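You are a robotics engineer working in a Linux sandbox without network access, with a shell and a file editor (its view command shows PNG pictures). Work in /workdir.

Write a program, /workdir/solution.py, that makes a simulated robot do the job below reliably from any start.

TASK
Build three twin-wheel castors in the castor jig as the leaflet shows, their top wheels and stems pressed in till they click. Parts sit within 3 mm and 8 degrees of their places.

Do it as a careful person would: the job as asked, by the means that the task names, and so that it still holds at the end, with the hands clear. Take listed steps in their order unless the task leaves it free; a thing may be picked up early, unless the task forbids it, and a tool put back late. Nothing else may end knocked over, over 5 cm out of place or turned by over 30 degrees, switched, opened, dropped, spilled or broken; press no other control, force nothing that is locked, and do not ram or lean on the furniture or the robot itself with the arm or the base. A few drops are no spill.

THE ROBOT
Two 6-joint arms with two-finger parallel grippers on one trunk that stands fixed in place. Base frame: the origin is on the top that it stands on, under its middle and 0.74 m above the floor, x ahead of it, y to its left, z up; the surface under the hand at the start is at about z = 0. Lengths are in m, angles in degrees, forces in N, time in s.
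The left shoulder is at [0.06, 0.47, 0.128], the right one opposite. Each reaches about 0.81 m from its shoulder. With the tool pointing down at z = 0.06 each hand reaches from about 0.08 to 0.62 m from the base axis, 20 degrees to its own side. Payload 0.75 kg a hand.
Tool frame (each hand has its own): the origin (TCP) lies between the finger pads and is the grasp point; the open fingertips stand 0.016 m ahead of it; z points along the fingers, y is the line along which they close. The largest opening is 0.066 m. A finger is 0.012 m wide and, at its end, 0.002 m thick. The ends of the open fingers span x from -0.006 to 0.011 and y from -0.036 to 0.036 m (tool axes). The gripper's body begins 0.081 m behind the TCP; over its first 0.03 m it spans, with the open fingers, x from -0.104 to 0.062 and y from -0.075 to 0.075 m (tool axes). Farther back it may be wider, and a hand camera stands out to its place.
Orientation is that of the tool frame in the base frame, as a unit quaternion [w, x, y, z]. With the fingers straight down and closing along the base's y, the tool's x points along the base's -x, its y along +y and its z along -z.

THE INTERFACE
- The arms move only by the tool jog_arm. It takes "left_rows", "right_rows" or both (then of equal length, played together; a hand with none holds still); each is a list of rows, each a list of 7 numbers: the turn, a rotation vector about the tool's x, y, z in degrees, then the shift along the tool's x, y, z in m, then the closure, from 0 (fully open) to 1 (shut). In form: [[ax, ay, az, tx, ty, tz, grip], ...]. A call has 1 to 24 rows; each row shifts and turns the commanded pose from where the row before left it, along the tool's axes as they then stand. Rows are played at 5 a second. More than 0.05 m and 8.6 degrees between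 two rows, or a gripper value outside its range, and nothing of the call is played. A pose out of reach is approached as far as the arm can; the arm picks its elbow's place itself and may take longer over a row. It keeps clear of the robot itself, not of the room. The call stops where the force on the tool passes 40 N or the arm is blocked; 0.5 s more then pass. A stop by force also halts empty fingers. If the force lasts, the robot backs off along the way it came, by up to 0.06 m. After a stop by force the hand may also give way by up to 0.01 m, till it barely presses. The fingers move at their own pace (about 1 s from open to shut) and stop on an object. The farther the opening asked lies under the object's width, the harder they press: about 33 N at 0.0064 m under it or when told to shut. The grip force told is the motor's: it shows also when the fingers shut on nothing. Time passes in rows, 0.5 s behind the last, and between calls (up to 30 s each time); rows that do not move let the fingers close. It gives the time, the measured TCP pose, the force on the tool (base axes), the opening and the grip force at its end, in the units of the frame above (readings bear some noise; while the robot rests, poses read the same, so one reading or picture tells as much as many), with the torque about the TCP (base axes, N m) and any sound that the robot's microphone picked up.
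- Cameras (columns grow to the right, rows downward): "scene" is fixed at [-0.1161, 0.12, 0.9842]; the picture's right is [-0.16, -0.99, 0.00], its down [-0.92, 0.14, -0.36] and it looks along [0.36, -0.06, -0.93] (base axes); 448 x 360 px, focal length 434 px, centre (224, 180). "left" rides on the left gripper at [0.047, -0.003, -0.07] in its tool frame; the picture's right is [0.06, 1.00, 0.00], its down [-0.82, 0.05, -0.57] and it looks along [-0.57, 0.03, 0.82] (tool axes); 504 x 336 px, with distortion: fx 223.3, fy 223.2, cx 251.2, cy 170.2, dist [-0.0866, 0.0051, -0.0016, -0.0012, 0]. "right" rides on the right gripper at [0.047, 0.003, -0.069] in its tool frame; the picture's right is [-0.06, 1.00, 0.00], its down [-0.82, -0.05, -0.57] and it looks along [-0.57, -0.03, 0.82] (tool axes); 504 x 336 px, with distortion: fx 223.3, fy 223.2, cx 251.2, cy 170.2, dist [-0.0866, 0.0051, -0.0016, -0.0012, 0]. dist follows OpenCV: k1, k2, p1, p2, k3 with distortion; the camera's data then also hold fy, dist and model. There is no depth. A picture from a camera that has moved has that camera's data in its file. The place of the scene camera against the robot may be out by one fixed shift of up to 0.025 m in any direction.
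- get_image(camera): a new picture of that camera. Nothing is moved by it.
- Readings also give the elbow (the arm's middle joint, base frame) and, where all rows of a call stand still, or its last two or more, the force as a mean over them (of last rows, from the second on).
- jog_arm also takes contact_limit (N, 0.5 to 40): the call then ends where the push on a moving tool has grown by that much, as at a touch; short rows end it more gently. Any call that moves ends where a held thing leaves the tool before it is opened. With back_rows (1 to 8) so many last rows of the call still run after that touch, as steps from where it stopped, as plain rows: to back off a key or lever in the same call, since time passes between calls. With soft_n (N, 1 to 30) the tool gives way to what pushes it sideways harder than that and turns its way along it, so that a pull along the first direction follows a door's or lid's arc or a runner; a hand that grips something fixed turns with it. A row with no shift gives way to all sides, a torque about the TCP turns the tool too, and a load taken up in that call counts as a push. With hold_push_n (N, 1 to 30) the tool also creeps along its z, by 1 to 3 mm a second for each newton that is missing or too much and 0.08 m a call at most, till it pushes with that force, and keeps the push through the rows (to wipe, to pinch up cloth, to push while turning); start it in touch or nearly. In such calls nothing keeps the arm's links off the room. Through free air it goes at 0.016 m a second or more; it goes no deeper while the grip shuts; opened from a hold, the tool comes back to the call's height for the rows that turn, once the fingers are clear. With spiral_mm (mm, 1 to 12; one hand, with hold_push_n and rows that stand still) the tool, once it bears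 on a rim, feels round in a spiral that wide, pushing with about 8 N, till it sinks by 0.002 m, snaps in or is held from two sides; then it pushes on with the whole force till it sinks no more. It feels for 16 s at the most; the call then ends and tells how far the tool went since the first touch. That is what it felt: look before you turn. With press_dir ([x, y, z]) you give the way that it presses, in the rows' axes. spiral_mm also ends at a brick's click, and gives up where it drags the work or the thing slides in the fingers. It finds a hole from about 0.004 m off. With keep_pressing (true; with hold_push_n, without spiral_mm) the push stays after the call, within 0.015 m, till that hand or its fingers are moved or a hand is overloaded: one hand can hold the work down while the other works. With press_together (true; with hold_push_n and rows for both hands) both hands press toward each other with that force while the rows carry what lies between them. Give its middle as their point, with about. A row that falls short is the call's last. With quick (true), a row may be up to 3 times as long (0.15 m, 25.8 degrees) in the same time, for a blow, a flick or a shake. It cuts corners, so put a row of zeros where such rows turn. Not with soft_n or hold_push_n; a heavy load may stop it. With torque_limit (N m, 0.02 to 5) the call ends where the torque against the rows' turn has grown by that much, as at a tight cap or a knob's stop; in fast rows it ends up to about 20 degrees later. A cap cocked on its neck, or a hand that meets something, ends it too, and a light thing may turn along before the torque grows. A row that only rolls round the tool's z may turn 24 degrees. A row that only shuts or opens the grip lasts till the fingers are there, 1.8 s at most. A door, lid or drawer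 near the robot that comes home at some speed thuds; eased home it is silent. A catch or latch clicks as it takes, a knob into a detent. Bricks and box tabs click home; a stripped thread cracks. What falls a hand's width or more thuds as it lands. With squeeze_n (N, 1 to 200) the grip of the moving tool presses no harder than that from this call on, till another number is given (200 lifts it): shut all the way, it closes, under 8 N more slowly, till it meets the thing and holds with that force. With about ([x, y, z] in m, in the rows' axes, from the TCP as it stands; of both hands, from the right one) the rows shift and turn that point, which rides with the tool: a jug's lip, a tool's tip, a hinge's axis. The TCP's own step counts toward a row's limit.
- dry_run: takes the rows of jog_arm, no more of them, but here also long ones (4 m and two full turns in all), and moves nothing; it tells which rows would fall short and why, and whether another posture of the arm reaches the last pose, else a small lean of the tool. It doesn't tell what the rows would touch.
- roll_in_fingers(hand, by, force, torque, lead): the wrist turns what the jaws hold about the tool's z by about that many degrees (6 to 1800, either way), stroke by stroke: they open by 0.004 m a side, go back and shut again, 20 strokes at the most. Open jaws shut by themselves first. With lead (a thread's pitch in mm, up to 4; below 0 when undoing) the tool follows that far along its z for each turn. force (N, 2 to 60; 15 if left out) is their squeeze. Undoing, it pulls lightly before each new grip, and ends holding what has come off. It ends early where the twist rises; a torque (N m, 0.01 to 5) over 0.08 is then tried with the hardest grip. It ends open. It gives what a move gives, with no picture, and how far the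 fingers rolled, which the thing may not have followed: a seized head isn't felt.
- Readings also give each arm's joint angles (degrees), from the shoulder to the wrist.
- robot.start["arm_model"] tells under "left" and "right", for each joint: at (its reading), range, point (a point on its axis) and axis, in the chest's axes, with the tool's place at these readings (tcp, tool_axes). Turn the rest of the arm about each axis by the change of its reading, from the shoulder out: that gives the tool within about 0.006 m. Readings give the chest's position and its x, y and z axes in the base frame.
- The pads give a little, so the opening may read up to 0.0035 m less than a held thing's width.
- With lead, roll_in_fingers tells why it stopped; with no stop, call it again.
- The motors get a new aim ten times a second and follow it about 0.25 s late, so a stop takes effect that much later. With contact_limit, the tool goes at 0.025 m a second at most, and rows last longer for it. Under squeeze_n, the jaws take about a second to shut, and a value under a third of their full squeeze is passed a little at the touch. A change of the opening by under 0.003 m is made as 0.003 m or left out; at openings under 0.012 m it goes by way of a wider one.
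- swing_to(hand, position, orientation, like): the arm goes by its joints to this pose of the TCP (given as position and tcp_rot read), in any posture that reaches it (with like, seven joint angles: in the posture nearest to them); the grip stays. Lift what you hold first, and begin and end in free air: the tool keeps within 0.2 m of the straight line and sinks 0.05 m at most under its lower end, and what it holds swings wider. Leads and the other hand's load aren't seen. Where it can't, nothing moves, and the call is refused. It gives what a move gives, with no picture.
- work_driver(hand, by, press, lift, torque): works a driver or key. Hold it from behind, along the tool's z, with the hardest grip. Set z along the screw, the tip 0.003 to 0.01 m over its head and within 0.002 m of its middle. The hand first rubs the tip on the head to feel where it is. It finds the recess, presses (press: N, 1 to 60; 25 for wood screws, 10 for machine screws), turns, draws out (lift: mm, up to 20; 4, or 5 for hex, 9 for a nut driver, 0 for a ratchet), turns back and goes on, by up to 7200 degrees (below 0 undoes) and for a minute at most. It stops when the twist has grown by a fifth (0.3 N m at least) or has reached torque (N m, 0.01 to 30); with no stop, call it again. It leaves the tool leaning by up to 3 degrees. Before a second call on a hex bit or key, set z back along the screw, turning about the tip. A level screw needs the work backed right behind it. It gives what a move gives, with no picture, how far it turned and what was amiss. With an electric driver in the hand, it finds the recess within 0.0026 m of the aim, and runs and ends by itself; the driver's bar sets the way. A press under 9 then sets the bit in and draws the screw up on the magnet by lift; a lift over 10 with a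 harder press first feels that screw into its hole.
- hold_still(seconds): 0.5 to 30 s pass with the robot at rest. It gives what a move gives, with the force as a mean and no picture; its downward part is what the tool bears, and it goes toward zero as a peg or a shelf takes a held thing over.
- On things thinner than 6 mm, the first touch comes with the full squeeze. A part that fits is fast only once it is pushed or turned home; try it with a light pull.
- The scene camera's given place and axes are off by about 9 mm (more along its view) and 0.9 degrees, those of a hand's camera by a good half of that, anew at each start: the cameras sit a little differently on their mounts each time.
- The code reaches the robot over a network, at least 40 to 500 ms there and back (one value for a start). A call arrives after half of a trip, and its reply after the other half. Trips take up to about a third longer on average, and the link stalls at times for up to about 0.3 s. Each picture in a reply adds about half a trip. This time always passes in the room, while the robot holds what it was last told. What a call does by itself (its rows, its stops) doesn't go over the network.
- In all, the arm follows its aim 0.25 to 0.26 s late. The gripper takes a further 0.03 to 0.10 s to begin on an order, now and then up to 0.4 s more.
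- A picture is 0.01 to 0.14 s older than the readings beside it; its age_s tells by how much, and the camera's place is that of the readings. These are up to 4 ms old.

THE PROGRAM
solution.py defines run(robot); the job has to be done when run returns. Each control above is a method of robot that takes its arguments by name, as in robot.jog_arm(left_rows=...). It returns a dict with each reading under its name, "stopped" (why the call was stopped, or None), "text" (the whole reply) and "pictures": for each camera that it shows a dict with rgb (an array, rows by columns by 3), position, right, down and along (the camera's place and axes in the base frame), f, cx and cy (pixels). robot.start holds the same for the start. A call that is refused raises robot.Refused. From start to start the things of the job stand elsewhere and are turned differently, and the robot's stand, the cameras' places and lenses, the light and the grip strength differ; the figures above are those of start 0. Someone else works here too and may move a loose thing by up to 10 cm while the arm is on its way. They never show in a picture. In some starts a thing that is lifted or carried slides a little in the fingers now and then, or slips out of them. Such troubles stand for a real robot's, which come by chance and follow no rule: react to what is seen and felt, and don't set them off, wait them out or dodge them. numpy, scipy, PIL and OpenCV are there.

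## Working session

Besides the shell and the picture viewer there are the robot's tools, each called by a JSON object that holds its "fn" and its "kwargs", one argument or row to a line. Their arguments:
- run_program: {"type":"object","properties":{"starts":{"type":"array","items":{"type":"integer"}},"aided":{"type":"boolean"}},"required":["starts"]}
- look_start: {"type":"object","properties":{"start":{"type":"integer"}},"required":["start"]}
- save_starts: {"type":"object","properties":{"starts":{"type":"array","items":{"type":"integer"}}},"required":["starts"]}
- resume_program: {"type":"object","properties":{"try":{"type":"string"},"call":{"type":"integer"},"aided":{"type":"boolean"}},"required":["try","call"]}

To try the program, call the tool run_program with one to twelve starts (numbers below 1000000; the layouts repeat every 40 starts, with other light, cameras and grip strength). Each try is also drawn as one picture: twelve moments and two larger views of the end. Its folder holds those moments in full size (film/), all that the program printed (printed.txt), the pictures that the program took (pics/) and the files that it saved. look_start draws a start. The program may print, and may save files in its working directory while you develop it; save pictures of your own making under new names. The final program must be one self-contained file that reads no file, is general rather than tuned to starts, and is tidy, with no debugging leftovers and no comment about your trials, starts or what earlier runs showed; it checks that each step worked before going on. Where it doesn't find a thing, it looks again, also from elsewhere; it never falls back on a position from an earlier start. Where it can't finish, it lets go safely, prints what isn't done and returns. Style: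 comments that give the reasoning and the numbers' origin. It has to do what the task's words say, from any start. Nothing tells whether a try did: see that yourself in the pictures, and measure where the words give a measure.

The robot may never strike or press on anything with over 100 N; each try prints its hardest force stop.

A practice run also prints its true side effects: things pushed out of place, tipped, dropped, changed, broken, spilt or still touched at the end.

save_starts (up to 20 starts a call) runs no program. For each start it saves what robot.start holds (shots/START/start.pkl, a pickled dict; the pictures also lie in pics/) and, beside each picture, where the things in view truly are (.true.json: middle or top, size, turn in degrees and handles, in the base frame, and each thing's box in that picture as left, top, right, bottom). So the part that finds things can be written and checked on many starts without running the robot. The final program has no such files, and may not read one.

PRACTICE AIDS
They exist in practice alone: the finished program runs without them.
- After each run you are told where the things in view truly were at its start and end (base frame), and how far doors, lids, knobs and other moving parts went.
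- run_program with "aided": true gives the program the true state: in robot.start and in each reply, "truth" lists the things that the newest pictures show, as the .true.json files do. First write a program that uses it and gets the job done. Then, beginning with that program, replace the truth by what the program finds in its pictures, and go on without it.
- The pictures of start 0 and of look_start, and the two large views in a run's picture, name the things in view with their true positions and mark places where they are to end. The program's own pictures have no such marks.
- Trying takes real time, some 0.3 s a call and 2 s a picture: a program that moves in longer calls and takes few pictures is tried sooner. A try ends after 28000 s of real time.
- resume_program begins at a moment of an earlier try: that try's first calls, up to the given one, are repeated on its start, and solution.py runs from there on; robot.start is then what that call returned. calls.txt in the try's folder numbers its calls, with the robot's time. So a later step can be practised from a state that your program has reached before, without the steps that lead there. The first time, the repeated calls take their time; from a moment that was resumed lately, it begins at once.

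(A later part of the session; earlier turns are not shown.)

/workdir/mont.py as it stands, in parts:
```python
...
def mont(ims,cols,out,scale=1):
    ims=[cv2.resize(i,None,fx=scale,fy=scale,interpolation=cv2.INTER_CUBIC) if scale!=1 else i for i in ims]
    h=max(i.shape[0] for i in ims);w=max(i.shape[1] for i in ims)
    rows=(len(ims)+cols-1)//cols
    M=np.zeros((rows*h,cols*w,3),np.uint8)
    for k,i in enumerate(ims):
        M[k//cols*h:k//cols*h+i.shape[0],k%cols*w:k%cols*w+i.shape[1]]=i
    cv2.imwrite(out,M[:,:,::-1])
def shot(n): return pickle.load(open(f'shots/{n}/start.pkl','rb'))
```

```bash
cd /workdir && cat shapes_dev.py dev0.py && cat ba.py
```

```text
D=dict(wr=25,wch=1,wcb=1,awh=12,swh=15,pr=4,ph=42,pc=1,wrec=21,srec=21,
 bc=.6,bcb=.6,yz0=0,jz0=0,wz0=0,br=7,bh=16.6,bi=4.6,
 yh=16,yr=27.7,yhole=7.6,y0x=-38,y0y=27,y1x=-38,y1y=9,y2x=-26.6,y2y=7.5,y3x=7,y3y=-26.5,y4x=12.5,y4y=1,y5x=11,y5y=8.5,y6x=2,y6y=27,
 jx0=-50,jx1=40,jy0=-139,jy1=140,jh=12,jp=85,ro=29.5,ri=26.5,rib=25.6,rh=17,px0=-38,px1=-32,pya=5,pyb=8,pyc=28,pyd=31,pz=36,
 sr=5,sr2=5.5,sc=8,sc0=1,sc1=3,sl=21,sch=1.2,
 fa=5,fb=-5,fay=0.3,fby=0,fcx=-5,fcy=0,fdx=12,fdy=15)
def wheel(d,h,axle):
    s=Shape();r=d['wr'];c=d['wch'];b=d['wcb']
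    s.circle(r-b,0,(-90,-45),60,BLUE);s.circle(r,b,(-45,0),60,BLUE);s.circle(r,h-c,(0,45),60,BLUE);s.circle(r-c,h,(45,90),60,BLUE)
    s.circle(d['wrec' if axle else 'srec'],h,(90,180),40,EITHER,EITHER)
    s.tube(r,2.5,h-2.5,4,BLUE);s.cylinder(r-c,0,h)
    if axle:
        s.cylinder(d['pr'],0,d['ph']-d['pc']);s.tube(d['pr'],28,39,5,EITHER)
        s.circle(d['pr'],d['ph']-d['pc'],(0,45),14,EITHER);s.circle(d['pr']-d['pc'],d['ph'],(45,90),14,EITHER)
    return s
def bush(d):
    s=Shape();r=d['br'];h=d['bh']
    c=d['bc'];b=d['bcb'];s.circle(r-b,0,(-90,-45),28,BRASS);s.circle(r,b,(-45,0),28,BRASS);s.circle(r,h-c,(0,45),28,BRASS);s.circle(r-c,h,(45,90),28,BRASS);s.circle(d['bi'],h,(90,180),20,EITHER,EITHER);s.tube(r,2,h-2,8,BRASS);s.cylinder(r,0,h);return s
def yoke(d):
    s=Shape();h=d['yh'];v=[(d['y%dx'%k],d['y%dy'%k]) for k in range(7)]
    arc=[(d['yr']*np.cos(a*DEG),d['yr']*np.sin(a*DEG)) for a in range(180,271,15)]
    poly=v[:3]+arc+v[3:];cnt=[8,5]+[3]*8+[12,3,9,16]
    for a,b,n in zip(poly,poly[1:]+poly[:1],cnt):
        side=unit(np.array([b[1]-a[1],a[0]-b[0],0]))
        s.line((*a,h),(*b,h),Z,side,n,DARK);s.line((*a,0),(*b,0),-Z,side,n,DARK)
    for k in(0,1,10,13):
        a,b,c=[np.array([*poly[(k+j)%14],0]) for j in(-1,0,1)]
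        s.line(b,b+Z*h,unit(np.cross(b-a,Z)),unit(np.cross(c-b,Z)),6,DARK)
    s.circle(d['yhole'],h,(90,180),24,EITHER,EITHER)
    s.prism(poly[2:],0,h);s.prism(poly[:3]+poly[-1:],0,h);return s
def jig(d):
    s=Shape();h=d['jh'];poly=[(d['jx0'],d['jy0']),(d['jx1'],d['jy0']),(d['jx1'],d['jy1']),(d['jx0'],d['jy1'])]
    for a,b,n in zip(poly,poly[1:]+poly[:1],[30,80,30,80]):
        s.line((*a,h),(*b,h),Z,unit(np.array([b[1]-a[1],a[0]-b[0],0])),n,PLATE,PLATE)
        s.line((*a,0),(*b,0),-Z,unit(np.array([b[1]-a[1],a[0]-b[0],0])),n//2,EITHER)
    s.prism(poly,0,h)
    for y in(-d['jp'],0,d['jp']):
        s.circle(d['ro'],d['rh'],(90,0),40,EITHER,EITHER,(0,y));s.circle(d['ri'],d['rh'],(90,180),40,EITHER,EITHER,(0,y))
        s.circle(d['ro'],h,(-90,0),40,EITHER,-1,(0,y));s.circle(d['rib'],h,(-90,180),40,EITHER,-1,(0,y))
        for a,b in((d['pya'],d['pyb']),(d['pyc'],d['pyd'])):
            P=[(d['px0'],y+a),(d['px1'],y+a),(d['px1'],y+b),(d['px0'],y+b)];N=[-Y,X,Y,-X]
            s.prism(P,h,d['pz']-3)
            for k in range(4):
                s.line((*P[k],h+2),(*P[k],d['pz']-5),N[k-1],N[k],6,EITHER)
            k=0 if a==d['pya'] else 2
            s.line((*P[k],d['pz']),(*P[k+1],d['pz']),Z,N[k],3,EITHER,EITHER)
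    return s
def stem(d):
    s=Shape();l=d['sl']
    s.tube(d['sr'],d['sc1']+2,l-2,8,BRIGHT);s.tube(d['sr2'],-l+7,d['sc0']-2,8,BRIGHT)
    s.cylinder(d['sr'],-l+d['sch'],l-d['sch']);s.cylinder(d['sc'],d['sc0'],d['sc1'])
    s.circle(d['sc'],d['sc0'],(0,-90),24,BRIGHT,BRIGHT);s.circle(d['sc'],d['sc1'],(0,90),24,BRIGHT,BRIGHT)
    for g,r in((1,d['sr']),(-1,d['sr2'])):
        s.circle(r,g*(l-d['sch']),(0,g*45),18,BRIGHT);s.circle(r-d['sch'],g*l,(g*45,g*90),18,BRIGHT,BRIGHT)
    return s
def finger(d,g):
    s=Shape();m=np.array([1,g,1])
    A=m*[d['fa'],d['fay'],16];B=m*[d['fb'],d['fby'],16];C=m*[d['fcx'],d['fcy'],-30];E=m*[d['fdx'],d['fdy'],-10];A0=m*[d['fa'],d['fby'],16]
    n=-Y*g
    s.line(B,C,n,-X,30,DARK);s.line(A0,B,n,Z,6,DARK);s.line(A,E,X,unit(m*[0,.8,.6]),20,DARK,DARK)
    s.solid([A,B,A0+[0,0,-.1],B+(C-B)*1.6,A+(E-A)*2.6,m*[16,0,-55],m*[-5,30,-55]])
    s.solid([m*[x,y,z] for x in(0,22) for y in(14,36) for z in(-27,-55)])
    return s
def build(d): return {'axle wheel':wheel(d,d['awh'],1),'snap wheel':wheel(d,d['swh'],0),'brass bush':bush(d),'castor yoke':yoke(d),'jig':jig(d),'castor stem':stem(d),'f+':finger(d,1),'f-':finger(d,-1)}
import numpy as np, pickle, cv2
from scipy.spatial.transform import Rotation as Rot
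np.set_printoptions(precision=4,suppress=True,linewidth=160)
DOWN=np.diag([-1.,1,-1])
def q2R(q): return Rot.from_quat([q[1],q[2],q[3],q[0]]).as_matrix()
def R2q(R):
    q=Rot.from_matrix(R).as_quat(); return [q[3],q[0],q[1],q[2]]
def rz(a): return Rot.from_euler('z',a,degrees=True).as_matrix()
def ry(a): return Rot.from_euler('y',a,degrees=True).as_matrix()
def rx(a): return Rot.from_euler('x',a,degrees=True).as_matrix()
LOG=[]
class Arm:
    def __init__(s,robot,side):
        s.r=robot;s.side=side;s.read(robot.start);s.cp=s.p.copy();s.cR=s.R.copy();s.g=0.
    def read(s,r):
        s.last=r
        s.p=np.array(r[s.side+'_position']);s.R=q2R(r[s.side+'_tcp_rot']);s.w=r[s.side+'_grip_width'];s.f=np.array(r[s.side+'_wrist_force']);s.q=np.array(r[s.side+'_joint angles'])
    def rows(s,p,R,step=.03,turn=8):
        rv=Rot.from_matrix(s.cR.T@R).as_rotvec()
        n=int(max(1,np.ceil(np.linalg.norm(p-s.cp)/step),np.ceil(np.degrees(np.linalg.norm(rv))/turn)))
        d=(p-s.cp)/n;out=[];Rk=s.cR
        for k in range(n):
            out.append([*np.degrees(rv/n),*(Rk.T@d),s.g]);Rk=Rk@Rot.from_rotvec(rv/n).as_matrix()
        return [[float(x) for x in r] for r in out]
    def go(s,p=None,R=None,step=.03,hold=0,**kw):
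        p=s.cp if p is None else np.array(p,float);R=s.cR if R is None else R
        rows=s.rows(p,R,step)+[[0,0,0,0,0,0,s.g]]*hold
        for i in range(0,len(rows),24):
            r=s.r.jog_arm(**{s.side+'_rows':rows[i:i+24]},**kw);s.read(r)
            if r['stopped']: print('STOP',r['stopped'])
        s.cp=p.copy();s.cR=R.copy()
        print(s.side,'t',r['time_s'],'cmd',p,'err mm',(s.p-p)*1e3,'rot',np.degrees(Rot.from_matrix(s.R@R.T).as_rotvec()).round(2),'f',s.f,'w',s.w)
        return r
    def pic(s,tag,cam=None):
        r=s.r.get_image(camera=cam or s.side)
        LOG.append(dict(tag=tag,side=s.side,cam=cam or s.side,r=dict(r),last={k:v for k,v in s.last.items() if k!='pictures'}))
        return r
def save(): pickle.dump(LOG,open('log.pkl','wb'))
def _rx(a): c,s=np.cos(a),np.sin(a);return np.array([[1,0,0],[0,c,-s],[0,s,c]])
def _ry(a): c,s=np.cos(a),np.sin(a);return np.array([[c,0,s],[0,1,0],[-s,0,c]])
def _rz(a): c,s=np.cos(a),np.sin(a);return np.array([[c,-s,0],[s,c,0],[0,0,1]])
T0=np.array([[0,0,1.],[0,1,0],[-1,0,0]])
LU,LF,LT=np.hypot(.3,.06),.3,.1997
def shoulder(side): return np.array([.06,.47 if side=='left' else -.47,.128])
def fk(side,q):
    R1=_rz(q[0]);R2=R1@_ry(q[1]);R3=R2@_ry(q[2]);R6=R3@_rx(q[3])@_ry(q[4])@_rx(q[5])
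    return shoulder(side)+LU*R2[:,0]+LF*R3[:,0]+LT*R6[:,0],R6@T0
def ik(side,p,R):
    w=p-LT*R[:,2]-shoulder(side);d=np.linalg.norm(w)
    c=(d*d-LU**2-LF**2)/(2*LU*LF)
    if abs(c)>1: return None
    q2=np.arccos(c);q0=np.arctan2(w[1],w[0])
    q1=-np.arcsin(w[2]/d)-np.arctan2(LF*np.sin(q2),LU+LF*c)
    M=(_rz(q0)@_ry(q1+q2)).T@R@T0.T
    return np.array([q0,q1,q2,np.arctan2(M[1,0],-M[2,0]),np.arccos(np.clip(M[0,0],-1,1)),np.arctan2(M[0,1],M[0,2])])
import pickle,sys
exec(''.join(open(f).read() for f in['src/a_geometry.py','src/b_shapes.py','src/d_view.py','shapes_dev.py']))
from lay import truth
from mont import mont
from cal0 import CAM,L
np.set_printoptions(precision=3,suppress=True,linewidth=170)
def initial():
    P=pickle.load(open('poses0.pkl','rb'))
    obj=[['jig',pose([.305,.0015,0])]]
    for t in truth(0):
        n=t['name'];c=np.array(t['centre'])
        if n=='castor yoke': R=turn(Z*(t['yaw']+90)*DEG);obj.append([n,pose(c*[1,1,0]+R@[.013,0,0],R)])
        elif n=='castor stem': obj.append([n,pose(c,turn(Y*90*DEG))])
        elif n!='leaflet': obj.append([n,pose(c*[1,1,0])])
    mount={s:pose(CAM[s][0]+o,Rotation.from_matrix(CAM[s][1]).as_matrix()) for s,o in(('left',[0,0,0]),('right',[.004,0,-.010]))}
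    return dict(D),obj,[pose(P[i][0],Rotation.from_matrix(P[i][1]).as_matrix()) for i in range(len(L))],mount
V=[View(e['r']['pictures'][e['cam']]) for e in L]
def measure(i,S,obj,cam,mount,reach,fine):
    v=V[i];sd=L[i]['side'];w=L[i]['last'][sd+'_grip_width']
    items=[(n,inverse(cam)@T) for n,T in obj]+[('f+',inverse(mount[sd])@pose(Y*w/2)),('f-',inverse(mount[sd])@pose(-Y*w/2))]
    out=[]
    for k,(n,T) in enumerate(items):
        if n[0]=='f' and (w<.01 or i<34): continue
        eye=inverse(T)[:3,3]
        P,Tn,O,K,Ln=S[n].edges_seen_from(eye);Pc=apply(T,P);uv=v.pixels(Pc)
        ok=(K>=0)&v.contains(uv,4)&(Pc[:,2]>.01)
        if not fine: ok&=K!=EITHER
        idx=np.flatnonzero(ok)
        for k2,(n2,T2) in enumerate(items):
            if len(idx)==0 or n[0]=='f': break
            I=inverse(T2);idx=idx[~S[n2].hides(I[:3,3],apply(I,Pc[idx]),-.0002 if k2==k else .0012)]
        if len(idx)<4: continue
        Pc=Pc[idx];uv=uv[idx];J=np.stack([(v.pixels(Pc+e*1e-6)-uv)/1e-6 for e in np.eye(3)],-1)
        t=np.einsum('nij,nj->ni',J,Tn[idx]@T[:3,:3].T);o=np.einsum('nij,nj->ni',J,O[idx]@T[:3,:3].T)
        nn=unit(t[:,::-1]*[1,-1]);nn*=np.sign((nn*o).sum(1))[:,None]
        off,st=v.find_edges(uv,nn,K[idx],reach if not(n[0]=='f' and reach>3) else 12)
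        wt=np.minimum(1,np.linalg.norm(t,axis=1)*Ln[idx]/4)*st**2/(st**2+8**2)*np.where(K[idx]>=BRIGHT,.3,1)
        out.append(dict(k=k,n=n,T=T,idx=idx,Pc=Pc,P=P[idx],uv=uv,nn=nn,g=np.einsum('ni,nij->nj',nn,J),off=off,wt=wt,eye=eye,K=K[idx]))
    return out
def step(d,obj,cams,mount,reach,fine,free):
    S=build(d);names=[k for k in d if free and k not in('jp',)]
    S2=[build({**d,k:d[k]+.01}) for k in names]
    nd=len(names);no=nd+6*len(obj);nm=no+12;N=nm+6*len(cams);H=np.zeros((N,N));b=np.zeros(N);res={}
    for i,cam in enumerate(cams):
        for m in measure(i,S,obj,cam,mount,reach,fine):
            g=m['g'];gl=g@m['T'][:3,:3];Jc=-np.c_[g,np.cross(m['Pc'],g)]
            Jd=np.array([((s[m['n']].edges_seen_from(m['eye'])[0][m['idx']]-m['P'])*gl).sum(1)/.01 if not(np.array_equal(s[m['n']].edges,S[m['n']].edges)) else 0*m['off'] for s in S2]).reshape(nd,len(g)).T
            if m['n'][0]=='f': J=np.c_[Jd,Jc];ix=np.r_[:nd,no+6*(L[i]['side']=='right')+np.arange(6)]
            else: J=np.c_[Jd,gl,np.cross(m['P'],gl),Jc];ix=np.r_[:nd,nd+6*m['k']+np.arange(6),nm+6*i+np.arange(6)]
            w=m['wt']/(1+(m['off']/(reach/4))**2)/.3**2*(.1 if i<38 else 1)
            H[np.ix_(ix,ix)]+=J.T@(J*w[:,None]);b[ix]+=J.T@(w*m['off'])
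            res.setdefault(m['n'],[]).extend(m['off'][m['wt']>.1])
    pr=np.r_[[1/.5**2]*nd,np.concatenate([1/np.array([1e-3,1e-3,1e-3,1e-2,1e-6,1e-6] if n=='castor stem' else [1e-3,1e-3,1e-8,1e-7,1e-7,.02 if n=='castor yoke' else 1e-7])**2*(1 if free else 1e4) for n,T in obj]),np.tile([1e4]*3+[1e4]*3,2+len(cams))]
    x=np.linalg.solve(H+np.diag(pr),b)
    for k,n in enumerate(names): d[n]+=x[k]
    for k,o in enumerate(obj): o[1]=changed(o[1],x[nd+6*k:][:6])
    for k,s in enumerate(('left','right')): mount[s]=changed(mount[s],x[no+6*k:][:6])
    for i in range(len(cams)): cams[i]=changed(cams[i],x[nm+6*i:][:6])
    print(reach,{k:round(float(np.median(np.abs(v))),2) for k,v in res.items()},flush=True)
def draw(i,st,sc=3):
    d,obj,cams,mount=st;im=cv2.resize(V[i].rgb.astype(np.uint8),None,fx=sc,fy=sc,interpolation=cv2.INTER_CUBIC)
    for m in measure(i,build(d),obj,cams[i],mount,2,True):
        for u,o in zip(m['uv'],m['off']): cv2.circle(im,tuple(((u+.5)*sc*16-8).astype(int)),20,(0,255,0) if abs(o)<.6 else(255,0,0),-1,cv2.LINE_AA,4)
    return np.rot90(im,2).copy()
if __name__=='__main__':
    st=pickle.load(open('ba.pkl','rb'));k=85/st[0]['jp'];st[0].update({**D,**{n:v*k if n[0]!='f' else v for n,v in st[0].items()}})
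    for T in [o[1] for o in st[1]]+st[2]: T[:3,3]=(T[:3,3]-[.3,0,0])*k+[.3,0,0]
    st[0].update(pz=37,sl=21,sch=1.5)
    for r,f,fr in[(2,1,1),(2,1,1),(2,1,1),(1.5,1,1),(1.5,1,1)]: step(*st,r,f,fr)
    pickle.dump(st,open('ba2.pkl','wb'))
    print({k:round(float(v),2) for k,v in st[0].items()})
    for n,T in st[1]: print(n,T[:3,3]*1e3,round(heading(T[:3,1])/DEG-90,1))
    for s,T in st[3].items(): print(s,T[:3,3]*1e3,turn_vector(CAM[s][1].T@T[:3,:3])/DEG)
    mont([draw(i,st,2) for i in(40,42,51,65)],2,'v/a.png')
```

View /workdir/start0/pics/000_scene.png

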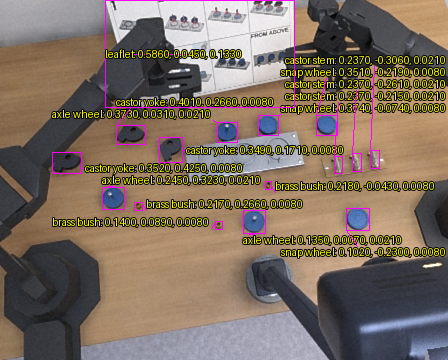

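```bash
cd /workdir && cat kin3.py; echo ------; cat cal0.py | head -40; echo -----; cat solution.py; echo ----; cat lay.py mont.py plot.py; ls v | head -80; ls runs/005_start0 runs/005_start0/pics | head -40
```

```text
from cal0 import *
M=pickle.load(open('runs/005_start0/m.pkl','rb'))
def J(side,q):
    p,R=fk(side,q);o=[]
    for j in range(6):
        p2,R2=fk(side,q+np.eye(6)[j]*1e-6);o.append(np.r_[p2-p,Rot.from_matrix(R2@R.T).as_rotvec()]/1e-6)
    return np.array(o).T
def fuse(side,p,R,a):
    s=-1 if side=='left' else 1
    q=np.radians([s*a[0],a[1]-78.69,a[3]-11.31,s*a[4],a[5],s*a[6]])
    p0,R0=fk(side,q);W=np.r_[[1/1e-4]*3,[1/np.radians(.04)]*9]
    A=np.vstack([J(side,q),np.eye(6)]);b=np.r_[p-p0,Rot.from_matrix(R@R0.T).as_rotvec(),np.zeros(6)]
    d=np.linalg.lstsq(A*W[:,None],b*W,rcond=None)[0]
    return q+d,(A@d-b)*W
F=[fuse('left',m[3],m[4],m[7]) for m in M];qm=np.array([f[0] for f in F]);r=np.array([f[1] for f in F]);print(r.mean(0),r.std(0),sep='\n')
for i,e in enumerate(L):
    if i%2 and i<34: continue
    side=e['side'];l=e['last'];p=np.array(l[side+'_position']);q=fuse(side,p,q2R(l[side+'_tcp_rot']),l[side+'_joint angles'])[0];c=e['r']['pictures'][side]
    R=camR(c)@CAM[side][1].T;p2=c['position']-R@(np.array([.0473,.0028*np.sign(CAM[side][0][1]),-.0699]));q2=ik(side,p2,R)
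    print(i,e['tag'],((p2-p)*1e3).round(2),np.degrees(q2-q).round(2),l[side+'_joint angles'])
------
from dev0 import *;from mont import *;from cam0 import *;from lay import truth
from scipy.optimize import least_squares
L=pickle.load(open('runs/005_start0/log.pkl','rb'))
T=truth(0)
CAM={'left':(np.array([.047,-.003,-.070]),np.array([[.0600,-.8166,-.5741],[.9982,.0490,.0345],[0,-.5751,.8181]])),
     'right':(np.array([.047,.003,-.070]),np.array([[-.0600,-.8166,-.5741],[.9982,-.0490,-.0345],[0,-.5751,.8181]]))}
def campose(side,q,x):
    m2=np.cos(q[1]+q[2]);tip=fk(side,q)[1][:,2]@[np.cos(q[0]),np.sin(q[0]),0]
    dq=x[:6]+np.array([0,x[6]*(np.cos(q[1])+.5*m2+.15*tip-1),x[7]*(m2+.3*tip-1),0,x[8]*tip,0])
    p,R=fk(side,q+dq);t,Rc=CAM[side]
    return p+R@(t+x[9:12]),R@Rc@Rot.from_rotvec(x[12:15]).as_matrix()
if __name__=='__main__':
  out={}
  for side in('left','right'):
    obs=[]
    for i,e in enumerate(L):
        if e['side']!=side: continue
        p=e['r']['pictures'][side];im=p['rgb'].astype(float)
        R=camR(p)@CAM[side][1].T;q=ik(side,p['position']-R@CAM[side][0],R)
        B=[]
        for m,names in(((im[...,2]>1.5*im[...,0]+10),('axle wheel','snap wheel')),((im[...,2]<.25*im[...,0])&(im[...,0]>70),('brass bush',))):
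            for c in cv2.findContours(m.astype(np.uint8),0,1)[0]:
                h=cv2.convexHull(c);M=cv2.moments(h)
                if M['m00']>40: B.append((np.array([M['m10'],M['m01']])/M['m00'],np.array([t['centre'][:2]+[.007] for t in T if t['name'] in names])))
        obs.append((i,p,q,B))
    def res(x):
        r=[]
        for i,p,q,B in obs:
            if 3<i<38: continue
            c,R=campose(side,q,x)
            for u,X in B:
                d=projc(p,(X-c)@R)-u;r+=list(d[np.argmin((d*d).sum(1))].clip(-100,100))
        return np.r_[r,x/np.r_[[.05]*9,[.01]*3,[.01]*3]]
    x=np.zeros(15)
    for fs in(10,3,1): x=least_squares(res,x,loss='cauchy',f_scale=fs,x_scale=.01).x
    print(side,np.degrees(x[:9]).round(2),x[9:12]*1e3,np.degrees(x[12:]),np.median(abs(res(x))))
    for i,p,q,B in obs: out[i]=(*campose(side,q,x),q)
  pickle.dump(out,open('poses0.pkl','wb'))
-----
import numpy as np, pickle, cv2
from scipy.spatial.transform import Rotation as Rot
np.set_printoptions(precision=4,suppress=True,linewidth=160)
DOWN=np.diag([-1.,1,-1])
def q2R(q): return Rot.from_quat([q[1],q[2],q[3],q[0]]).as_matrix()
def R2q(R):
    q=Rot.from_matrix(R).as_quat(); return [q[3],q[0],q[1],q[2]]
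def rz(a): return Rot.from_euler('z',a,degrees=True).as_matrix()
def ry(a): return Rot.from_euler('y',a,degrees=True).as_matrix()
def rx(a): return Rot.from_euler('x',a,degrees=True).as_matrix()
LOG=[]
class Arm:
    def __init__(s,robot,side):
        s.r=robot;s.side=side;s.read(robot.start);s.cp=s.p.copy();s.cR=s.R.copy();s.g=0.
    def read(s,r):
        s.last=r
        s.p=np.array(r[s.side+'_position']);s.R=q2R(r[s.side+'_tcp_rot']);s.w=r[s.side+'_grip_width'];s.f=np.array(r[s.side+'_wrist_force']);s.q=np.array(r[s.side+'_joint angles'])
    def rows(s,p,R,step=.03,turn=8):
        rv=Rot.from_matrix(s.cR.T@R).as_rotvec()
        n=int(max(1,np.ceil(np.linalg.norm(p-s.cp)/step),np.ceil(np.degrees(np.linalg.norm(rv))/turn)))
        d=(p-s.cp)/n;out=[];Rk=s.cR
        for k in range(n):
            out.append([*np.degrees(rv/n),*(Rk.T@d),s.g]);Rk=Rk@Rot.from_rotvec(rv/n).as_matrix()
        return [[float(x) for x in r] for r in out]
    def go(s,p=None,R=None,step=.03,hold=0,**kw):
        p=s.cp if p is None else np.array(p,float);R=s.cR if R is None else R
        rows=s.rows(p,R,step)+[[0,0,0,0,0,0,s.g]]*hold
        for i in range(0,len(rows),24):
            r=s.r.jog_arm(**{s.side+'_rows':rows[i:i+24]},**kw);s.read(r)
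            if r['stopped']: print('STOP',r['stopped'])
        s.cp=p.copy();s.cR=R.copy()
        print(s.side,'t',r['time_s'],'cmd',p,'err mm',(s.p-p)*1e3,'rot',np.degrees(Rot.from_matrix(s.R@R.T).as_rotvec()).round(2),'f',s.f,'w',s.w)
        return r
    def pic(s,tag,cam=None):
        r=s.r.get_image(camera=cam or s.side)
        LOG.append(dict(tag=tag,side=s.side,cam=cam or s.side,r=dict(r),last={k:v for k,v in s.last.items() if k!='pictures'}))
        return r
def save(): pickle.dump(LOG,open('log.pkl','wb'))
def _rx(a): c,s=np.cos(a),np.sin(a);return np.array([[1,0,0],[0,c,-s],[0,s,c]])
def _ry(a): c,s=np.cos(a),np.sin(a);return np.array([[c,0,s],[0,1,0],[-s,0,c]])
def _rz(a): c,s=np.cos(a),np.sin(a);return np.array([[c,-s,0],[s,c,0],[0,0,1]])
T0=np.array([[0,0,1.],[0,1,0],[-1,0,0]])
LU,LF,LT=np.hypot(.3,.06),.3,.1997
def shoulder(side): return np.array([.06,.47 if side=='left' else -.47,.128])
def fk(side,q):
    R1=_rz(q[0]);R2=R1@_ry(q[1]);R3=R2@_ry(q[2]);R6=R3@_rx(q[3])@_ry(q[4])@_rx(q[5])
    return shoulder(side)+LU*R2[:,0]+LF*R3[:,0]+LT*R6[:,0],R6@T0
def ik(side,p,R):
    w=p-LT*R[:,2]-shoulder(side);d=np.linalg.norm(w)
    c=(d*d-LU**2-LF**2)/(2*LU*LF)
    if abs(c)>1: return None
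    q2=np.arccos(c);q0=np.arctan2(w[1],w[0])
    q1=-np.arcsin(w[2]/d)-np.arctan2(LF*np.sin(q2),LU+LF*c)
    M=(_rz(q0)@_ry(q1+q2)).T@R@T0.T
    return np.array([q0,q1,q2,np.arctan2(M[1,0],-M[2,0]),np.arccos(np.clip(M[0,0],-1,1)),np.arctan2(M[0,1],M[0,2])])
def run(robot):
    L=Arm(robot,'left');R=Arm(robot,'right')
    for A,s in((L,1),(R,-1)):
        A.cp=np.array([.28,.35*s,.2]);A.cR=DOWN
        robot.swing_to(hand=A.side,position=list(A.cp),orientation=R2q(DOWN))
    rng=np.random.default_rng(0);M=[]
    def rec(A,tag,q,**k):
        r=A.go(*fk(A.side,q),**k);M.append((A.side,tag,q,ik(A.side,A.p,A.R),A.f.copy(),np.array(r[A.side+'_torque']),r['time_s']))
    for A,s in((L,1),(R,-1)):
        for x,y,z,t in[(.25,.4,.15,0),(.25,.25,.1,0),(.25,.15,.12,20),(.25,.05,.1,0),(.25,-.05,.1,0),(.25,-.13,.1,20)]:
            q=ik(A.side,np.array([x,y*s,z]),rz(-60*s)@ry(-t)@DOWN)
            for g in(1,-1):
                rec(A,'far',q-g*np.radians(2.5));rec(A,g,q);rec(A,g*2,q);rec(A,g*3,q,hold=5)
        A.go([.28,.35*s,.2],DOWN)
    pickle.dump(M,open('m.pkl','wb'))
    print('\n'*3000)
----
import json,numpy as np
def truth(n):
    T={}
    for c in ['scene','left','right']:
        for t in json.load(open(f'shots/{n}/pics/000_{c}.true.json'))['things']:
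            T[(t['name'],tuple(t['centre']))]=t
    return list(T.values())
if __name__=='__main__':
    import collections
    A=collections.defaultdict(list)
    for n in range(40):
        T=truth(n)
        c=collections.Counter(t['name'] for t in T)
        print(n,dict(c))
        for t in T: A[t['name']].append(t['centre']+[t['yaw'],t['tilt']]+t['size'])
    for k,v in A.items():
        v=np.array(v);print(k,len(v));print(v.min(0));print(v.max(0))
    import cv2
    im=np.full((800,1300,3),255,np.uint8)
    col={'axle wheel':(255,0,0),'brass bush':(0,180,255),'castor yoke':(0,0,0),'snap wheel':(255,200,0),'castor stem':(0,0,255),'leaflet':(0,200,0)}
    P=lambda x,y:(int(650-y*1000),int(750-x*1000))
    for g in np.arange(-.6,.8,.1):
        cv2.line(im,P(g,-.7),P(g,.7),(220,220,220));cv2.line(im,P(-.1,g),P(.8,g),(220,220,220))
    for k,v in A.items():
        for t in v:
            cv2.circle(im,P(t[0],t[1]),4,col.get(k,(255,0,255)),-1)
            if k in('castor yoke','castor stem','leaflet'):
                cv2.line(im,P(t[0],t[1]),P(t[0]+.02*np.cos(np.radians(t[3])),t[1]+.02*np.sin(np.radians(t[3]))),col[k])
    for p in[(0,0),(.06,.47),(.06,-.47)]: cv2.circle(im,P(*p),40,(0,0,0),2)
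    cv2.imwrite('v/a.png',im)
import sys,cv2,numpy as np,pickle
def mont(ims,cols,out,scale=1):
    ims=[cv2.resize(i,None,fx=scale,fy=scale,interpolation=cv2.INTER_CUBIC) if scale!=1 else i for i in ims]
    h=max(i.shape[0] for i in ims);w=max(i.shape[1] for i in ims)
    rows=(len(ims)+cols-1)//cols
    M=np.zeros((rows*h,cols*w,3),np.uint8)
    for k,i in enumerate(ims):
        M[k//cols*h:k//cols*h+i.shape[0],k%cols*w:k%cols*w+i.shape[1]]=i
    cv2.imwrite(out,M[:,:,::-1])
def shot(n): return pickle.load(open(f'shots/{n}/start.pkl','rb'))
import numpy as np,cv2
COL=[(200,0,0),(0,0,220),(0,150,0),(0,140,220),(150,0,150),(100,100,100)]
def panel(series,title='',w=800,h=220,dots=False):
    im=np.full((h,w,3),255,np.uint8)
    S=[(np.arange(len(s)),np.array(s,float)) if not isinstance(s,tuple) else (np.array(s[0],float),np.array(s[1],float)) for s in series]
    x0=min(np.nanmin(s[0]) for s in S);x1=max(np.nanmax(s[0]) for s in S);y0=min(np.nanmin(s[1]) for s in S);y1=max(np.nanmax(s[1]) for s in S)
    P=lambda x,y:(int(50+(x-x0)/(x1-x0+1e-12)*(w-60)),int(h-18-(y-y0)/(y1-y0+1e-12)*(h-34)))
    for y in np.linspace(y0,y1,5):
        cv2.line(im,P(x0,y),P(x1,y),(225,225,225));cv2.putText(im,'%.3g'%y,(0,P(x0,y)[1]+4),0,.4,(0,0,0))
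    for x in np.linspace(x0,x1,6): cv2.putText(im,'%.3g'%x,(P(x,y0)[0]-15,h-3),0,.4,(0,0,0))
    for k,(xs,ys) in enumerate(S):
        pts=[P(x,y) for x,y in zip(xs,ys) if np.isfinite(x+y)]
        if not dots: cv2.polylines(im,[np.array(pts)],False,COL[k%6],1,cv2.LINE_AA)
        for p in pts: cv2.circle(im,p,2 if dots else 1,COL[k%6],-1)
    cv2.putText(im,title,(60,12),0,.5,(0,0,0));return im
a.png
b.png
c.png
d.png
runs/005_start0:
calls.txt
film
film.png
log.pkl
m.pkl
pics
printed.txt
solution.py

runs/005_start0/pics:
000_left.json
000_left.png
000_right.json
000_right.png
000_scene.json
000_scene.png
012_left.json
012_left.png
019_left.json
019_left.png
026_left.json
026_left.png
033_left.json
033_left.png
040_left.json
040_left.png
046_left.json
046_left.png
053_left.json
053_left.png
060_left.json
060_left.png
067_left.json
067_left.png
074_left.json
074_left.png
081_left.json
081_left.png
087_left.json
```

```bash
cd /workdir && python -c "
import pickle,numpy as np
d,obj,cams,mount=pickle.load(open('ba2.pkl','rb'))
print({k:round(float(v),2) for k,v in d.items()})
s=pickle.load(open('shots/0/start.pkl','rb'))
print(s.keys()); print(s['arm_model'])
print({k:(v if k!='rgb' else v.shape) for k,v in s['pictures']['left'].items()})
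"; cat shots/0/*/*scene*.true.json 2>/dev/null | head -50; ls shots/0 shots/0/*
```

```text
{'wr': 24.81, 'wch': 0.85, 'wcb': 0.83, 'awh': 14.13, 'swh': 13.52, 'pr': 3.9, 'ph': 41.07, 'pc': 1.17, 'wrec': 20.95, 'srec': 21.87, 'br': 6.82, 'bh': 15.66, 'bi': 4.49, 'yh': 15.2, 'yr': 27.81, 'yhole': 7.46, 'y0x': -37.72, 'y0y': 27.29, 'y1x': -37.77, 'y1y': 8.81, 'y2x': -26.86, 'y2y': 7.25, 'y3x': 7.13, 'y3y': -26.73, 'y4x': 12.88, 'y4y': -0.15, 'y5x': 11.3, 'y5y': 8.09, 'y6x': 1.82, 'y6y': 27.35, 'jx0': -49.8, 'jx1': 39.65, 'jy0': -139.65, 'jy1': 139.73, 'jh': 10.88, 'jp': 85.0, 'ro': 29.91, 'ri': 27.15, 'rib': 25.73, 'rh': 17.19, 'px0': -37.84, 'px1': -31.51, 'pya': 5.82, 'pyb': 7.63, 'pyc': 28.56, 'pyd': 32.0, 'pz': 35.22, 'sr': 4.75, 'sr2': 5.25, 'sc': 8.07, 'sc0': 0.64, 'sc1': 2.68, 'sl': 20.56, 'sch': 1.76, 'fa': 9.24, 'fb': -0.71, 'fay': 1.98, 'fby': 0.04, 'fcx': -16.52, 'fcy': 4.67, 'fdx': 15.03, 'fdy': 12.93, 'bc': 1.47, 'bcb': -0.27, 'yz0': 0.0, 'jz0': 0.0, 'wz0': 0.0}
dict_keys(['stopped', 'text', 'time_s', 'left_position', 'left_tcp_rot', 'left_wrist_force', 'left_torque', 'left_grip_width', 'left_grasp_force', 'left_joint angles', 'left_elbow', 'right_position', 'right_tcp_rot', 'right_wrist_force', 'right_torque', 'right_grip_width', 'right_grasp_force', 'right_joint angles', 'right_elbow', 'chest position', 'chest axes', 'pictures', 'arm_model'])
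{'left': {'at': [50.29, 8.35, 0.0, 73.82, 0.09, 99.09, 50.08], 'range': [[-175.0, 175.0], [-104.0, 70.0], [0.0, 0.0], [2.0, 178.0], [-175.0, 175.0], [-105.0, 126.0], [-175.0, 175.0]], 'point': [[0.06, 0.47, -0.048], [0.06, 0.47, 0.0], [0.06, 0.47, 0.0], [0.1255, 0.3912, 0.2882], [0.2521, 0.2387, 0.3155], [0.3154, 0.1625, 0.3291], [0.3138, 0.1642, 0.2244]], 'axis': [[0.0, 0.0, -1.0], [0.7693, 0.6389, 0.0], [0.0, 0.0, 0.0], [0.7693, 0.6389, 0.0], [-0.633, 0.7621, -0.1362], [0.7694, 0.6388, -0.0016], [0.0152, -0.0159, 0.9998]], 'slides': [False, False, False, False, False, False, False], 'tcp': [0.3124, 0.1657, 0.1294], 'tool_axes': [[-0.9999, 0.0029, 0.0145], [0.0031, 0.9999, 0.0158], [-0.0144, 0.0159, -0.9998]]}, 'right': {'at': [51.21, 13.19, 0.0, 68.38, 0.05, 99.59, 50.7], 'range': [[-175.0, 175.0], [-104.0, 70.0], [0.0, 0.0], [2.0, 178.0], [-175.0, 175.0], [-105.0, 126.0], [-175.0, 175.0]], 'point': [[0.06, -0.47, -0.048], [0.06, -0.47, 0.0], [0.06, -0.47, 0.0], [0.1392, -0.3714, 0.2785], [0.2631, -0.2172, 0.3078], [0.3251, -0.1401, 0.3225], [0.3237, -0.1417, 0.2178]], 'axis': [[0.0, 0.0, 1.0], [-0.7795, 0.6264, 0.0], [0.0, 0.0, 0.0], [-0.7795, 0.6264, 0.0], [0.6196, 0.7711, 0.1466], [-0.7796, 0.6263, 0.0009], [-0.0134, -0.0153, -0.9998]], 'slides': [False, False, False, False, False, False, False], 'tcp': [0.3225, -0.1432, 0.1228], 'tool_axes': [[-0.9999, -0.0083, 0.0127], [-0.0085, 0.9998, -0.0152], [-0.0126, -0.0153, -0.9998]]}}
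{'position': array([0.2666, 0.1623, 0.3283]), 'right': array([-0.0576,  0.9982,  0.0188]), 'down': array([0.8242, 0.0369, 0.5651]), 'along': array([ 0.5634,  0.048 , -0.8247]), 'f': 223.3, 'cx': 251.2, 'cy': 170.2, 'fy': 223.2, 'dist': array([-0.0866,  0.0051, -0.0016, -0.0012,  0.    ]), 'model': 'radial', 'age_s': 0.047, 'rgb': (336, 504, 3)}
{"time_s": 0.0, "things": [{"name": "axle wheel", "centre": [0.135, 0.007, 0.021], "size": [0.05, 0.05, 0.042], "yaw": -167.0, "tilt": 0, "foot_top_z": [0.0, 0.042], "box": [243, 210, 265, 233]}, {"name": "brass bush", "centre": [0.218, -0.043, 0.008], "size": [0.014, 0.014, 0.017], "yaw": 101.0, "tilt": 0, "foot_top_z": [0.0, 0.017], "box": [265, 181, 271, 189]}, {"name": "castor yoke", "centre": [0.349, 0.171, 0.008], "size": [0.056, 0.016, 0.05], "yaw": -78.0, "tilt": 90, "foot_top_z": [0.0, 0.016], "box": [159, 137, 182, 162]}, {"name": "axle wheel", "centre": [0.373, 0.031, 0.021], "size": [0.05, 0.05, 0.042], "yaw": -169.0, "tilt": 0, "foot_top_z": [0.0, 0.042], "box": [217, 122, 237, 142]}, {"name": "brass bush", "centre": [0.14, 0.089, 0.008], "size": [0.014, 0.014, 0.017], "yaw": 93.0, "tilt": 0, "foot_top_z": [0.0, 0.017], "box": [215, 221, 222, 229]}, {"name": "castor yoke", "centre": [0.401, 0.266, 0.008], "size": [0.056, 0.016, 0.05], "yaw": -125.0, "tilt": 90, "foot_top_z": [0.0, 0.016], "box": [116, 125, 145, 144]}, {"name": "axle wheel", "centre": [0.245, 0.323, 0.021], "size": [0.05, 0.05, 0.042], "yaw": 21.0, "tilt": 0, "foot_top_z": [0.0, 0.042], "box": [102, 187, 124, 209]}, {"name": "brass bush", "centre": [0.217, 0.266, 0.008], "size": [0.014, 0.014, 0.017], "yaw": 86.0, "tilt": 0, "foot_top_z": [0.0, 0.017], "box": [134, 202, 142, 210]}, {"name": "castor yoke", "centre": [0.352, 0.425, 0.008], "size": [0.056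, 0.016, 0.05], "yaw": -111.0, "tilt": 90, "foot_top_z": [0.0, 0.016], "box": [52, 152, 81, 173]}, {"name": "snap wheel", "centre": [0.374, -0.074, 0.008], "size": [0.05, 0.05, 0.015], "yaw": 71.0, "tilt": 0, "foot_top_z": [0.0, 0.015], "box": [258, 115, 278, 135]}, {"name": "castor stem", "centre": [0.237, -0.215, 0.021], "size": [0.016, 0.016, 0.042], "yaw": -90.0, "tilt": 90, "foot_top_z": [0.012, 0.03], "box": [334, 156, 342, 173]}, {"name": "snap wheel", "centre": [0.102, -0.23, 0.008], "size": [0.05, 0.05, 0.015], "yaw": 166.0, "tilt": 0, "foot_top_z": [0.0, 0.015], "box": [346, 208, 369, 230]}, {"name": "castor stem", "centre": [0.237, -0.261, 0.021], "size": [0.016, 0.016, 0.042], "yaw": -90.0, "tilt": 90, "foot_top_z": [0.012, 0.03], "box": [352, 153, 361, 171]}, {"name": "snap wheel", "centre": [0.351, -0.219, 0.008], "size": [0.05, 0.05, 0.015], "yaw": -122.0, "tilt": 0, "foot_top_z": [0.0, 0.015], "box": [316, 115, 337, 135]}, {"name": "castor stem", "centre": [0.237, -0.306, 0.021], "size": [0.016, 0.016, 0.042], "yaw": -90.0, "tilt": 90, "foot_top_z": [0.012, 0.03], "box": [370, 150, 379, 168]}, {"name": "leaflet", "centre": [0.586, 0.045, 0.133], "size": [0.42, 0.193, 0.265], "yaw": -86.0, "tilt": 0, "foot_top_z": [0.0, 0.265], "box": [105, 0, 294, 107]}]}shots/0/start.pkl

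shots/0:
pics
start.pkl

shots/0/pics:
000_left.json
000_left.png
000_left.true.json
000_right.json
000_right.png
000_right.true.json
000_scene.json
000_scene.png
000_scene.true.json
```

```bash
cd /workdir && python -c "
import pickle,numpy as np
from mont import *
L=pickle.load(open('runs/005_start0/log.pkl','rb'))
print([(i,e['tag'],e['cam'][0]) for i,e in enumerate(L)])
mont([np.rot90(L[i]['r']['pictures'][L[i]['cam']]['rgb'],2) for i in (0,36,40,42,46,51,58,65,72,74,77,80)],3,'v/a.png')
"
```

```text
[(0, 'step', 'l'), (1, 'step', 'l'), (2, 'step', 'l'), (3, 'step', 'l'), (4, 'step', 'l'), (5, 'step', 'l'), (6, 'step', 'l'), (7, 'step', 'l'), (8, 'step', 'l'), (9, 'step', 'l'), (10, 'step', 'l'), (11, 'step', 'l'), (12, 'step', 'l'), (13, 'step', 'l'), (14, 'step', 'l'), (15, 'step', 'l'), (16, 'step', 'l'), (17, 'step', 'l'), (18, 'step', 'l'), (19, 'step', 'l'), (20, 'step', 'l'), (21, 'step', 'l'), (22, 'step', 'l'), (23, 'step', 'l'), (24, 'step', 'l'), (25, 'step', 'l'), (26, 'step', 'l'), (27, 'step', 'l'), (28, 'step', 'l'), (29, 'step', 'l'), (30, 'step', 'l'), (31, 'step', 'l'), (32, 'step', 'l'), (33, 'step', 'l'), (34, 'grip', 'l'), (35, 'grip', 'l'), (36, 'grip', 'l'), (37, 'grip', 'l'), (38, 'grip', 'l'), (39, 'jig', 'l'), (40, 'jig', 'l'), (41, 'jig', 'l'), (42, 'jig', 'l'), (43, 'jig', 'l'), (44, 'jig', 'l'), (45, 'jig', 'l'), (46, 'jig', 'l'), (47, 'jig', 'l'), (48, 'jig', 'l'), (49, 'yoke', 'l'), (50, 'yoke', 'l'), (51, 'yoke', 'l'), (52, 'yoke', 'l'), (53, 'yoke', 'l'), (54, 'yoke', 'l'), (55, 'yoke', 'l'), (56, 'yoke', 'l'), (57, 'yoke', 'l'), (58, 'bush', 'l'), (59, 'bush', 'l'), (60, 'bush', 'l'), (61, 'bush', 'l'), (62, 'stem', 'r'), (63, 'stem', 'r'), (64, 'stem', 'r'), (65, 'stem', 'r'), (66, 'stem', 'r'), (67, 'stem', 'r'), (68, 'stem', 'r'),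 (69, 'stem', 'r'), (70, 'jig', 'r'), (71, 'jig', 'r'), (72, 'jig', 'r'), (73, 'jig', 'r'), (74, 'jig', 'r'), (75, 'jig', 'r'), (76, 'grip', 'r'), (77, 'grip', 'r'), (78, 'grip', 'r'), (79, 'grip', 'r'), (80, 'grip', 'r')]
```

View /workdir/v/a.png

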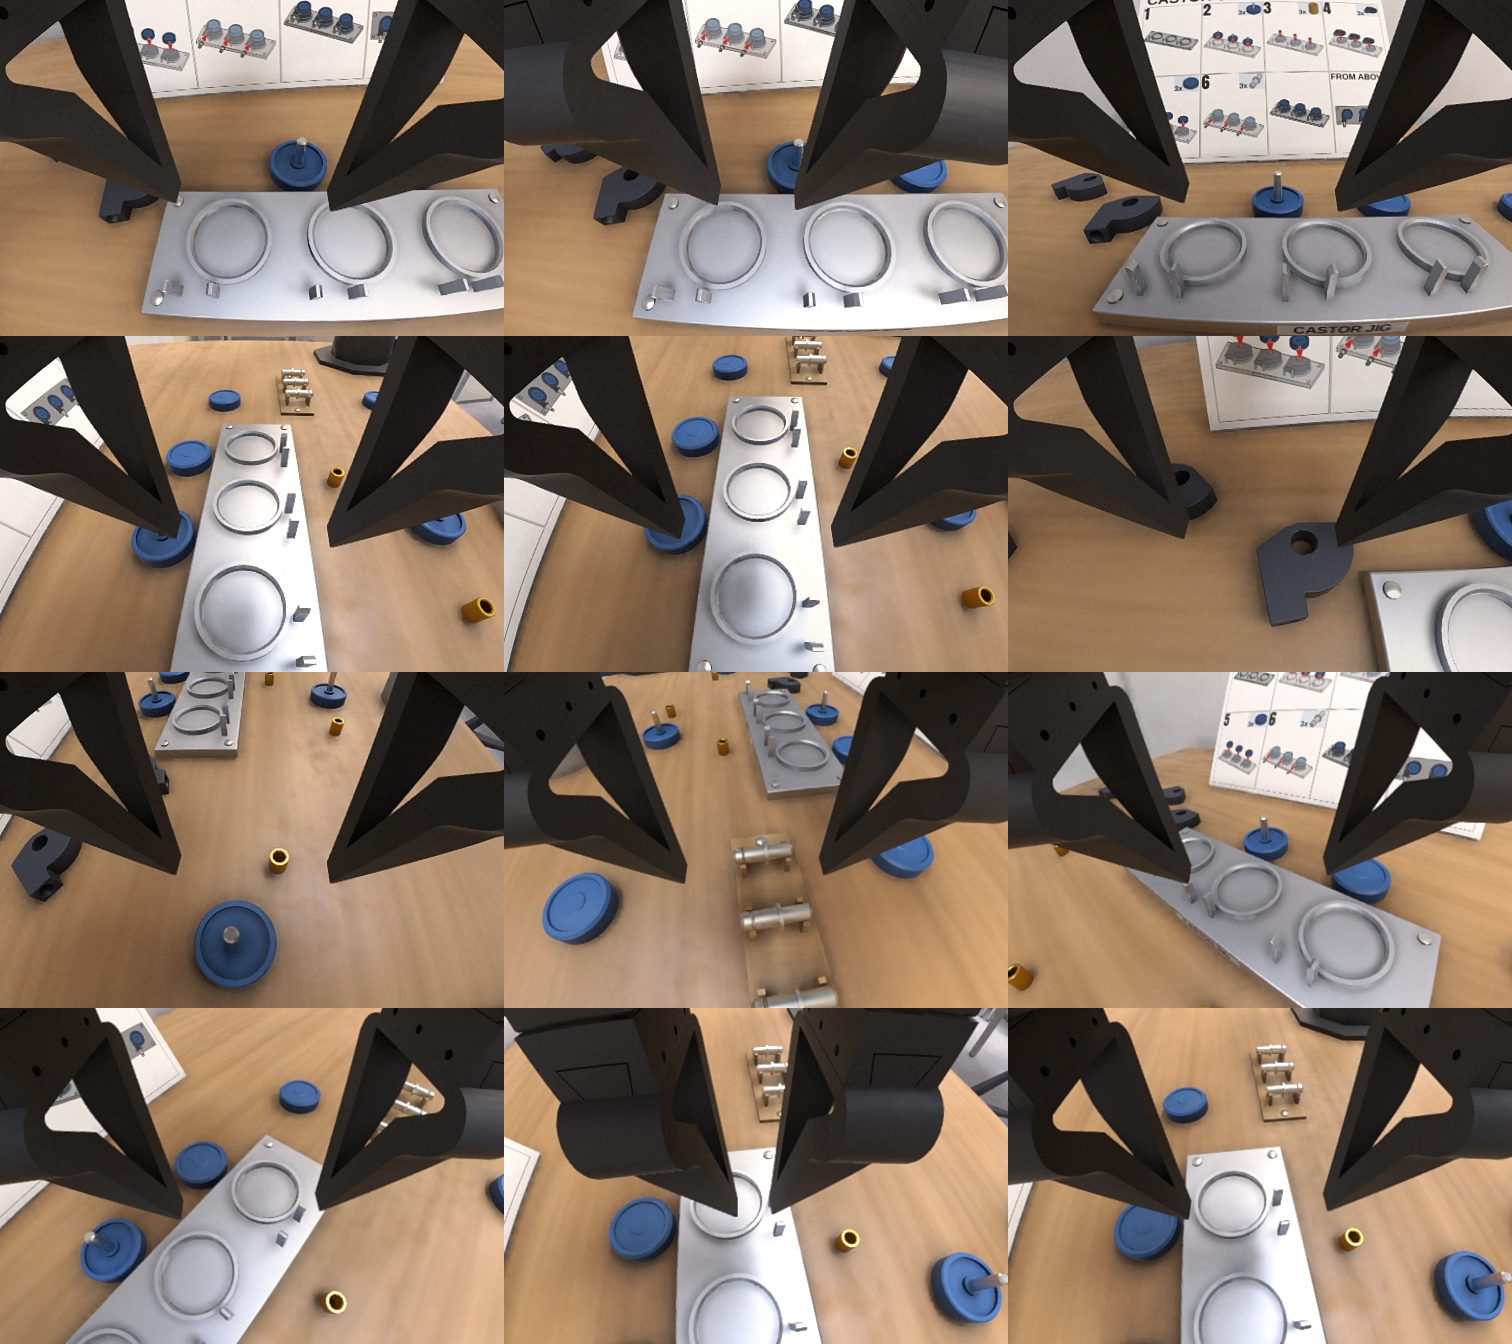

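```bash
cd /workdir && python -c "
import json,numpy as np
from mont import *
best=[]
for n in range(40):
  for c in('left','right','scene'):
    for t in json.load(open(f'shots/{n}/pics/000_{c}.true.json'))['things']:
      if t['name']=='leaflet':
        b=t['box'];best.append(((b[2]-b[0])*(b[3]-b[1]),n,c,b))
best.sort(reverse=True)
print([b for b in best if b[2]=='scene'][:6])
ims=[]
for a,n,c,b in [b for b in best if b[2]=='scene'][:2]:
  ims.append(shot(n)['pictures'][c]['rgb'][b[1]:b[3],b[0]:b[2]])
mont(ims,1,'v/a.png',3)
"
```

```text
[(31706, 18, 'scene', [0, 26, 166, 217]), (31265, 21, 'scene', [74, 34, 259, 203]), (27750, 33, 'scene', [71, 6, 221, 191]), (27435, 8, 'scene', [67, 61, 244, 216]), (26544, 15, 'scene', [35, 16, 193, 184]), (25520, 11, 'scene', [303, 9, 448, 185])]
```

View /workdir/v/a.png

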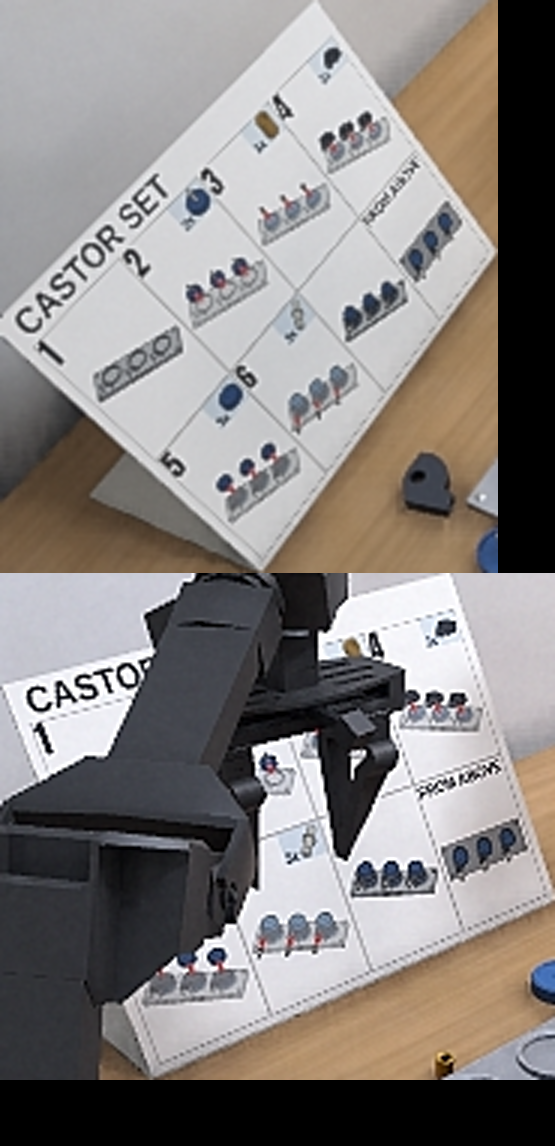

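```bash
cd /workdir && cat > t1.py <<'E'
from mont import *
out=[];st=[]
for n in range(40):
  s=shot(n)
  for c in('left','right'):
    im=s['pictures'][c]['rgb'];f=cv2.GaussianBlur(im.astype(np.float32),(0,0),.7);R,G,B=f.transpose(2,0,1)
    w=(B<.75*R)&(B>.3*R)&(R>70);m=np.median(f[w],0);st.append((m[0],m[1]/m[0],m[2]/m[0],*np.percentile((B/R)[w],[2,90]),np.median(f[90:130,60:120].mean(2)),n,c=='left'))
st=np.array(st);np.set_printoptions(precision=2,suppress=True);print(st.min(0),st.max(0),np.median(st,0))
for k in [st[:,0].argmin(),st[:,0].argmax(),st[:,2].argmin(),st[:,2].argmax(),st[:,4].argmax(),np.argsort(st[:,2])[-2]]:
    im=shot(int(st[k,-2]))['pictures']['left' if st[k,-1] else 'right']['rgb'];f=cv2.GaussianBlur(im.astype(np.float32),(0,0),.7);R,G,B=f.transpose(2,0,1)
    r=(B+1)/(R+1)/st[k,2]
    o=cv2.applyColorMap(np.clip(r*100,0,255).astype(np.uint8),cv2.COLORMAP_TURBO)[...,::-1].copy();o[R<.4*st[k,0]]//=2
    out+=[np.rot90(im,2),np.rot90(o,2)]
mont(out,4,'v/a.png',.9)
E
python t1.py
```

```text
[118.24   0.71   0.49   0.44   0.57  95.09   0.     0.  ] [217.8    0.84   0.67   0.61   0.72 181.27  39.     1.  ] [161.9    0.79   0.58   0.54   0.64 136.48  19.5    0.5 ]
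```

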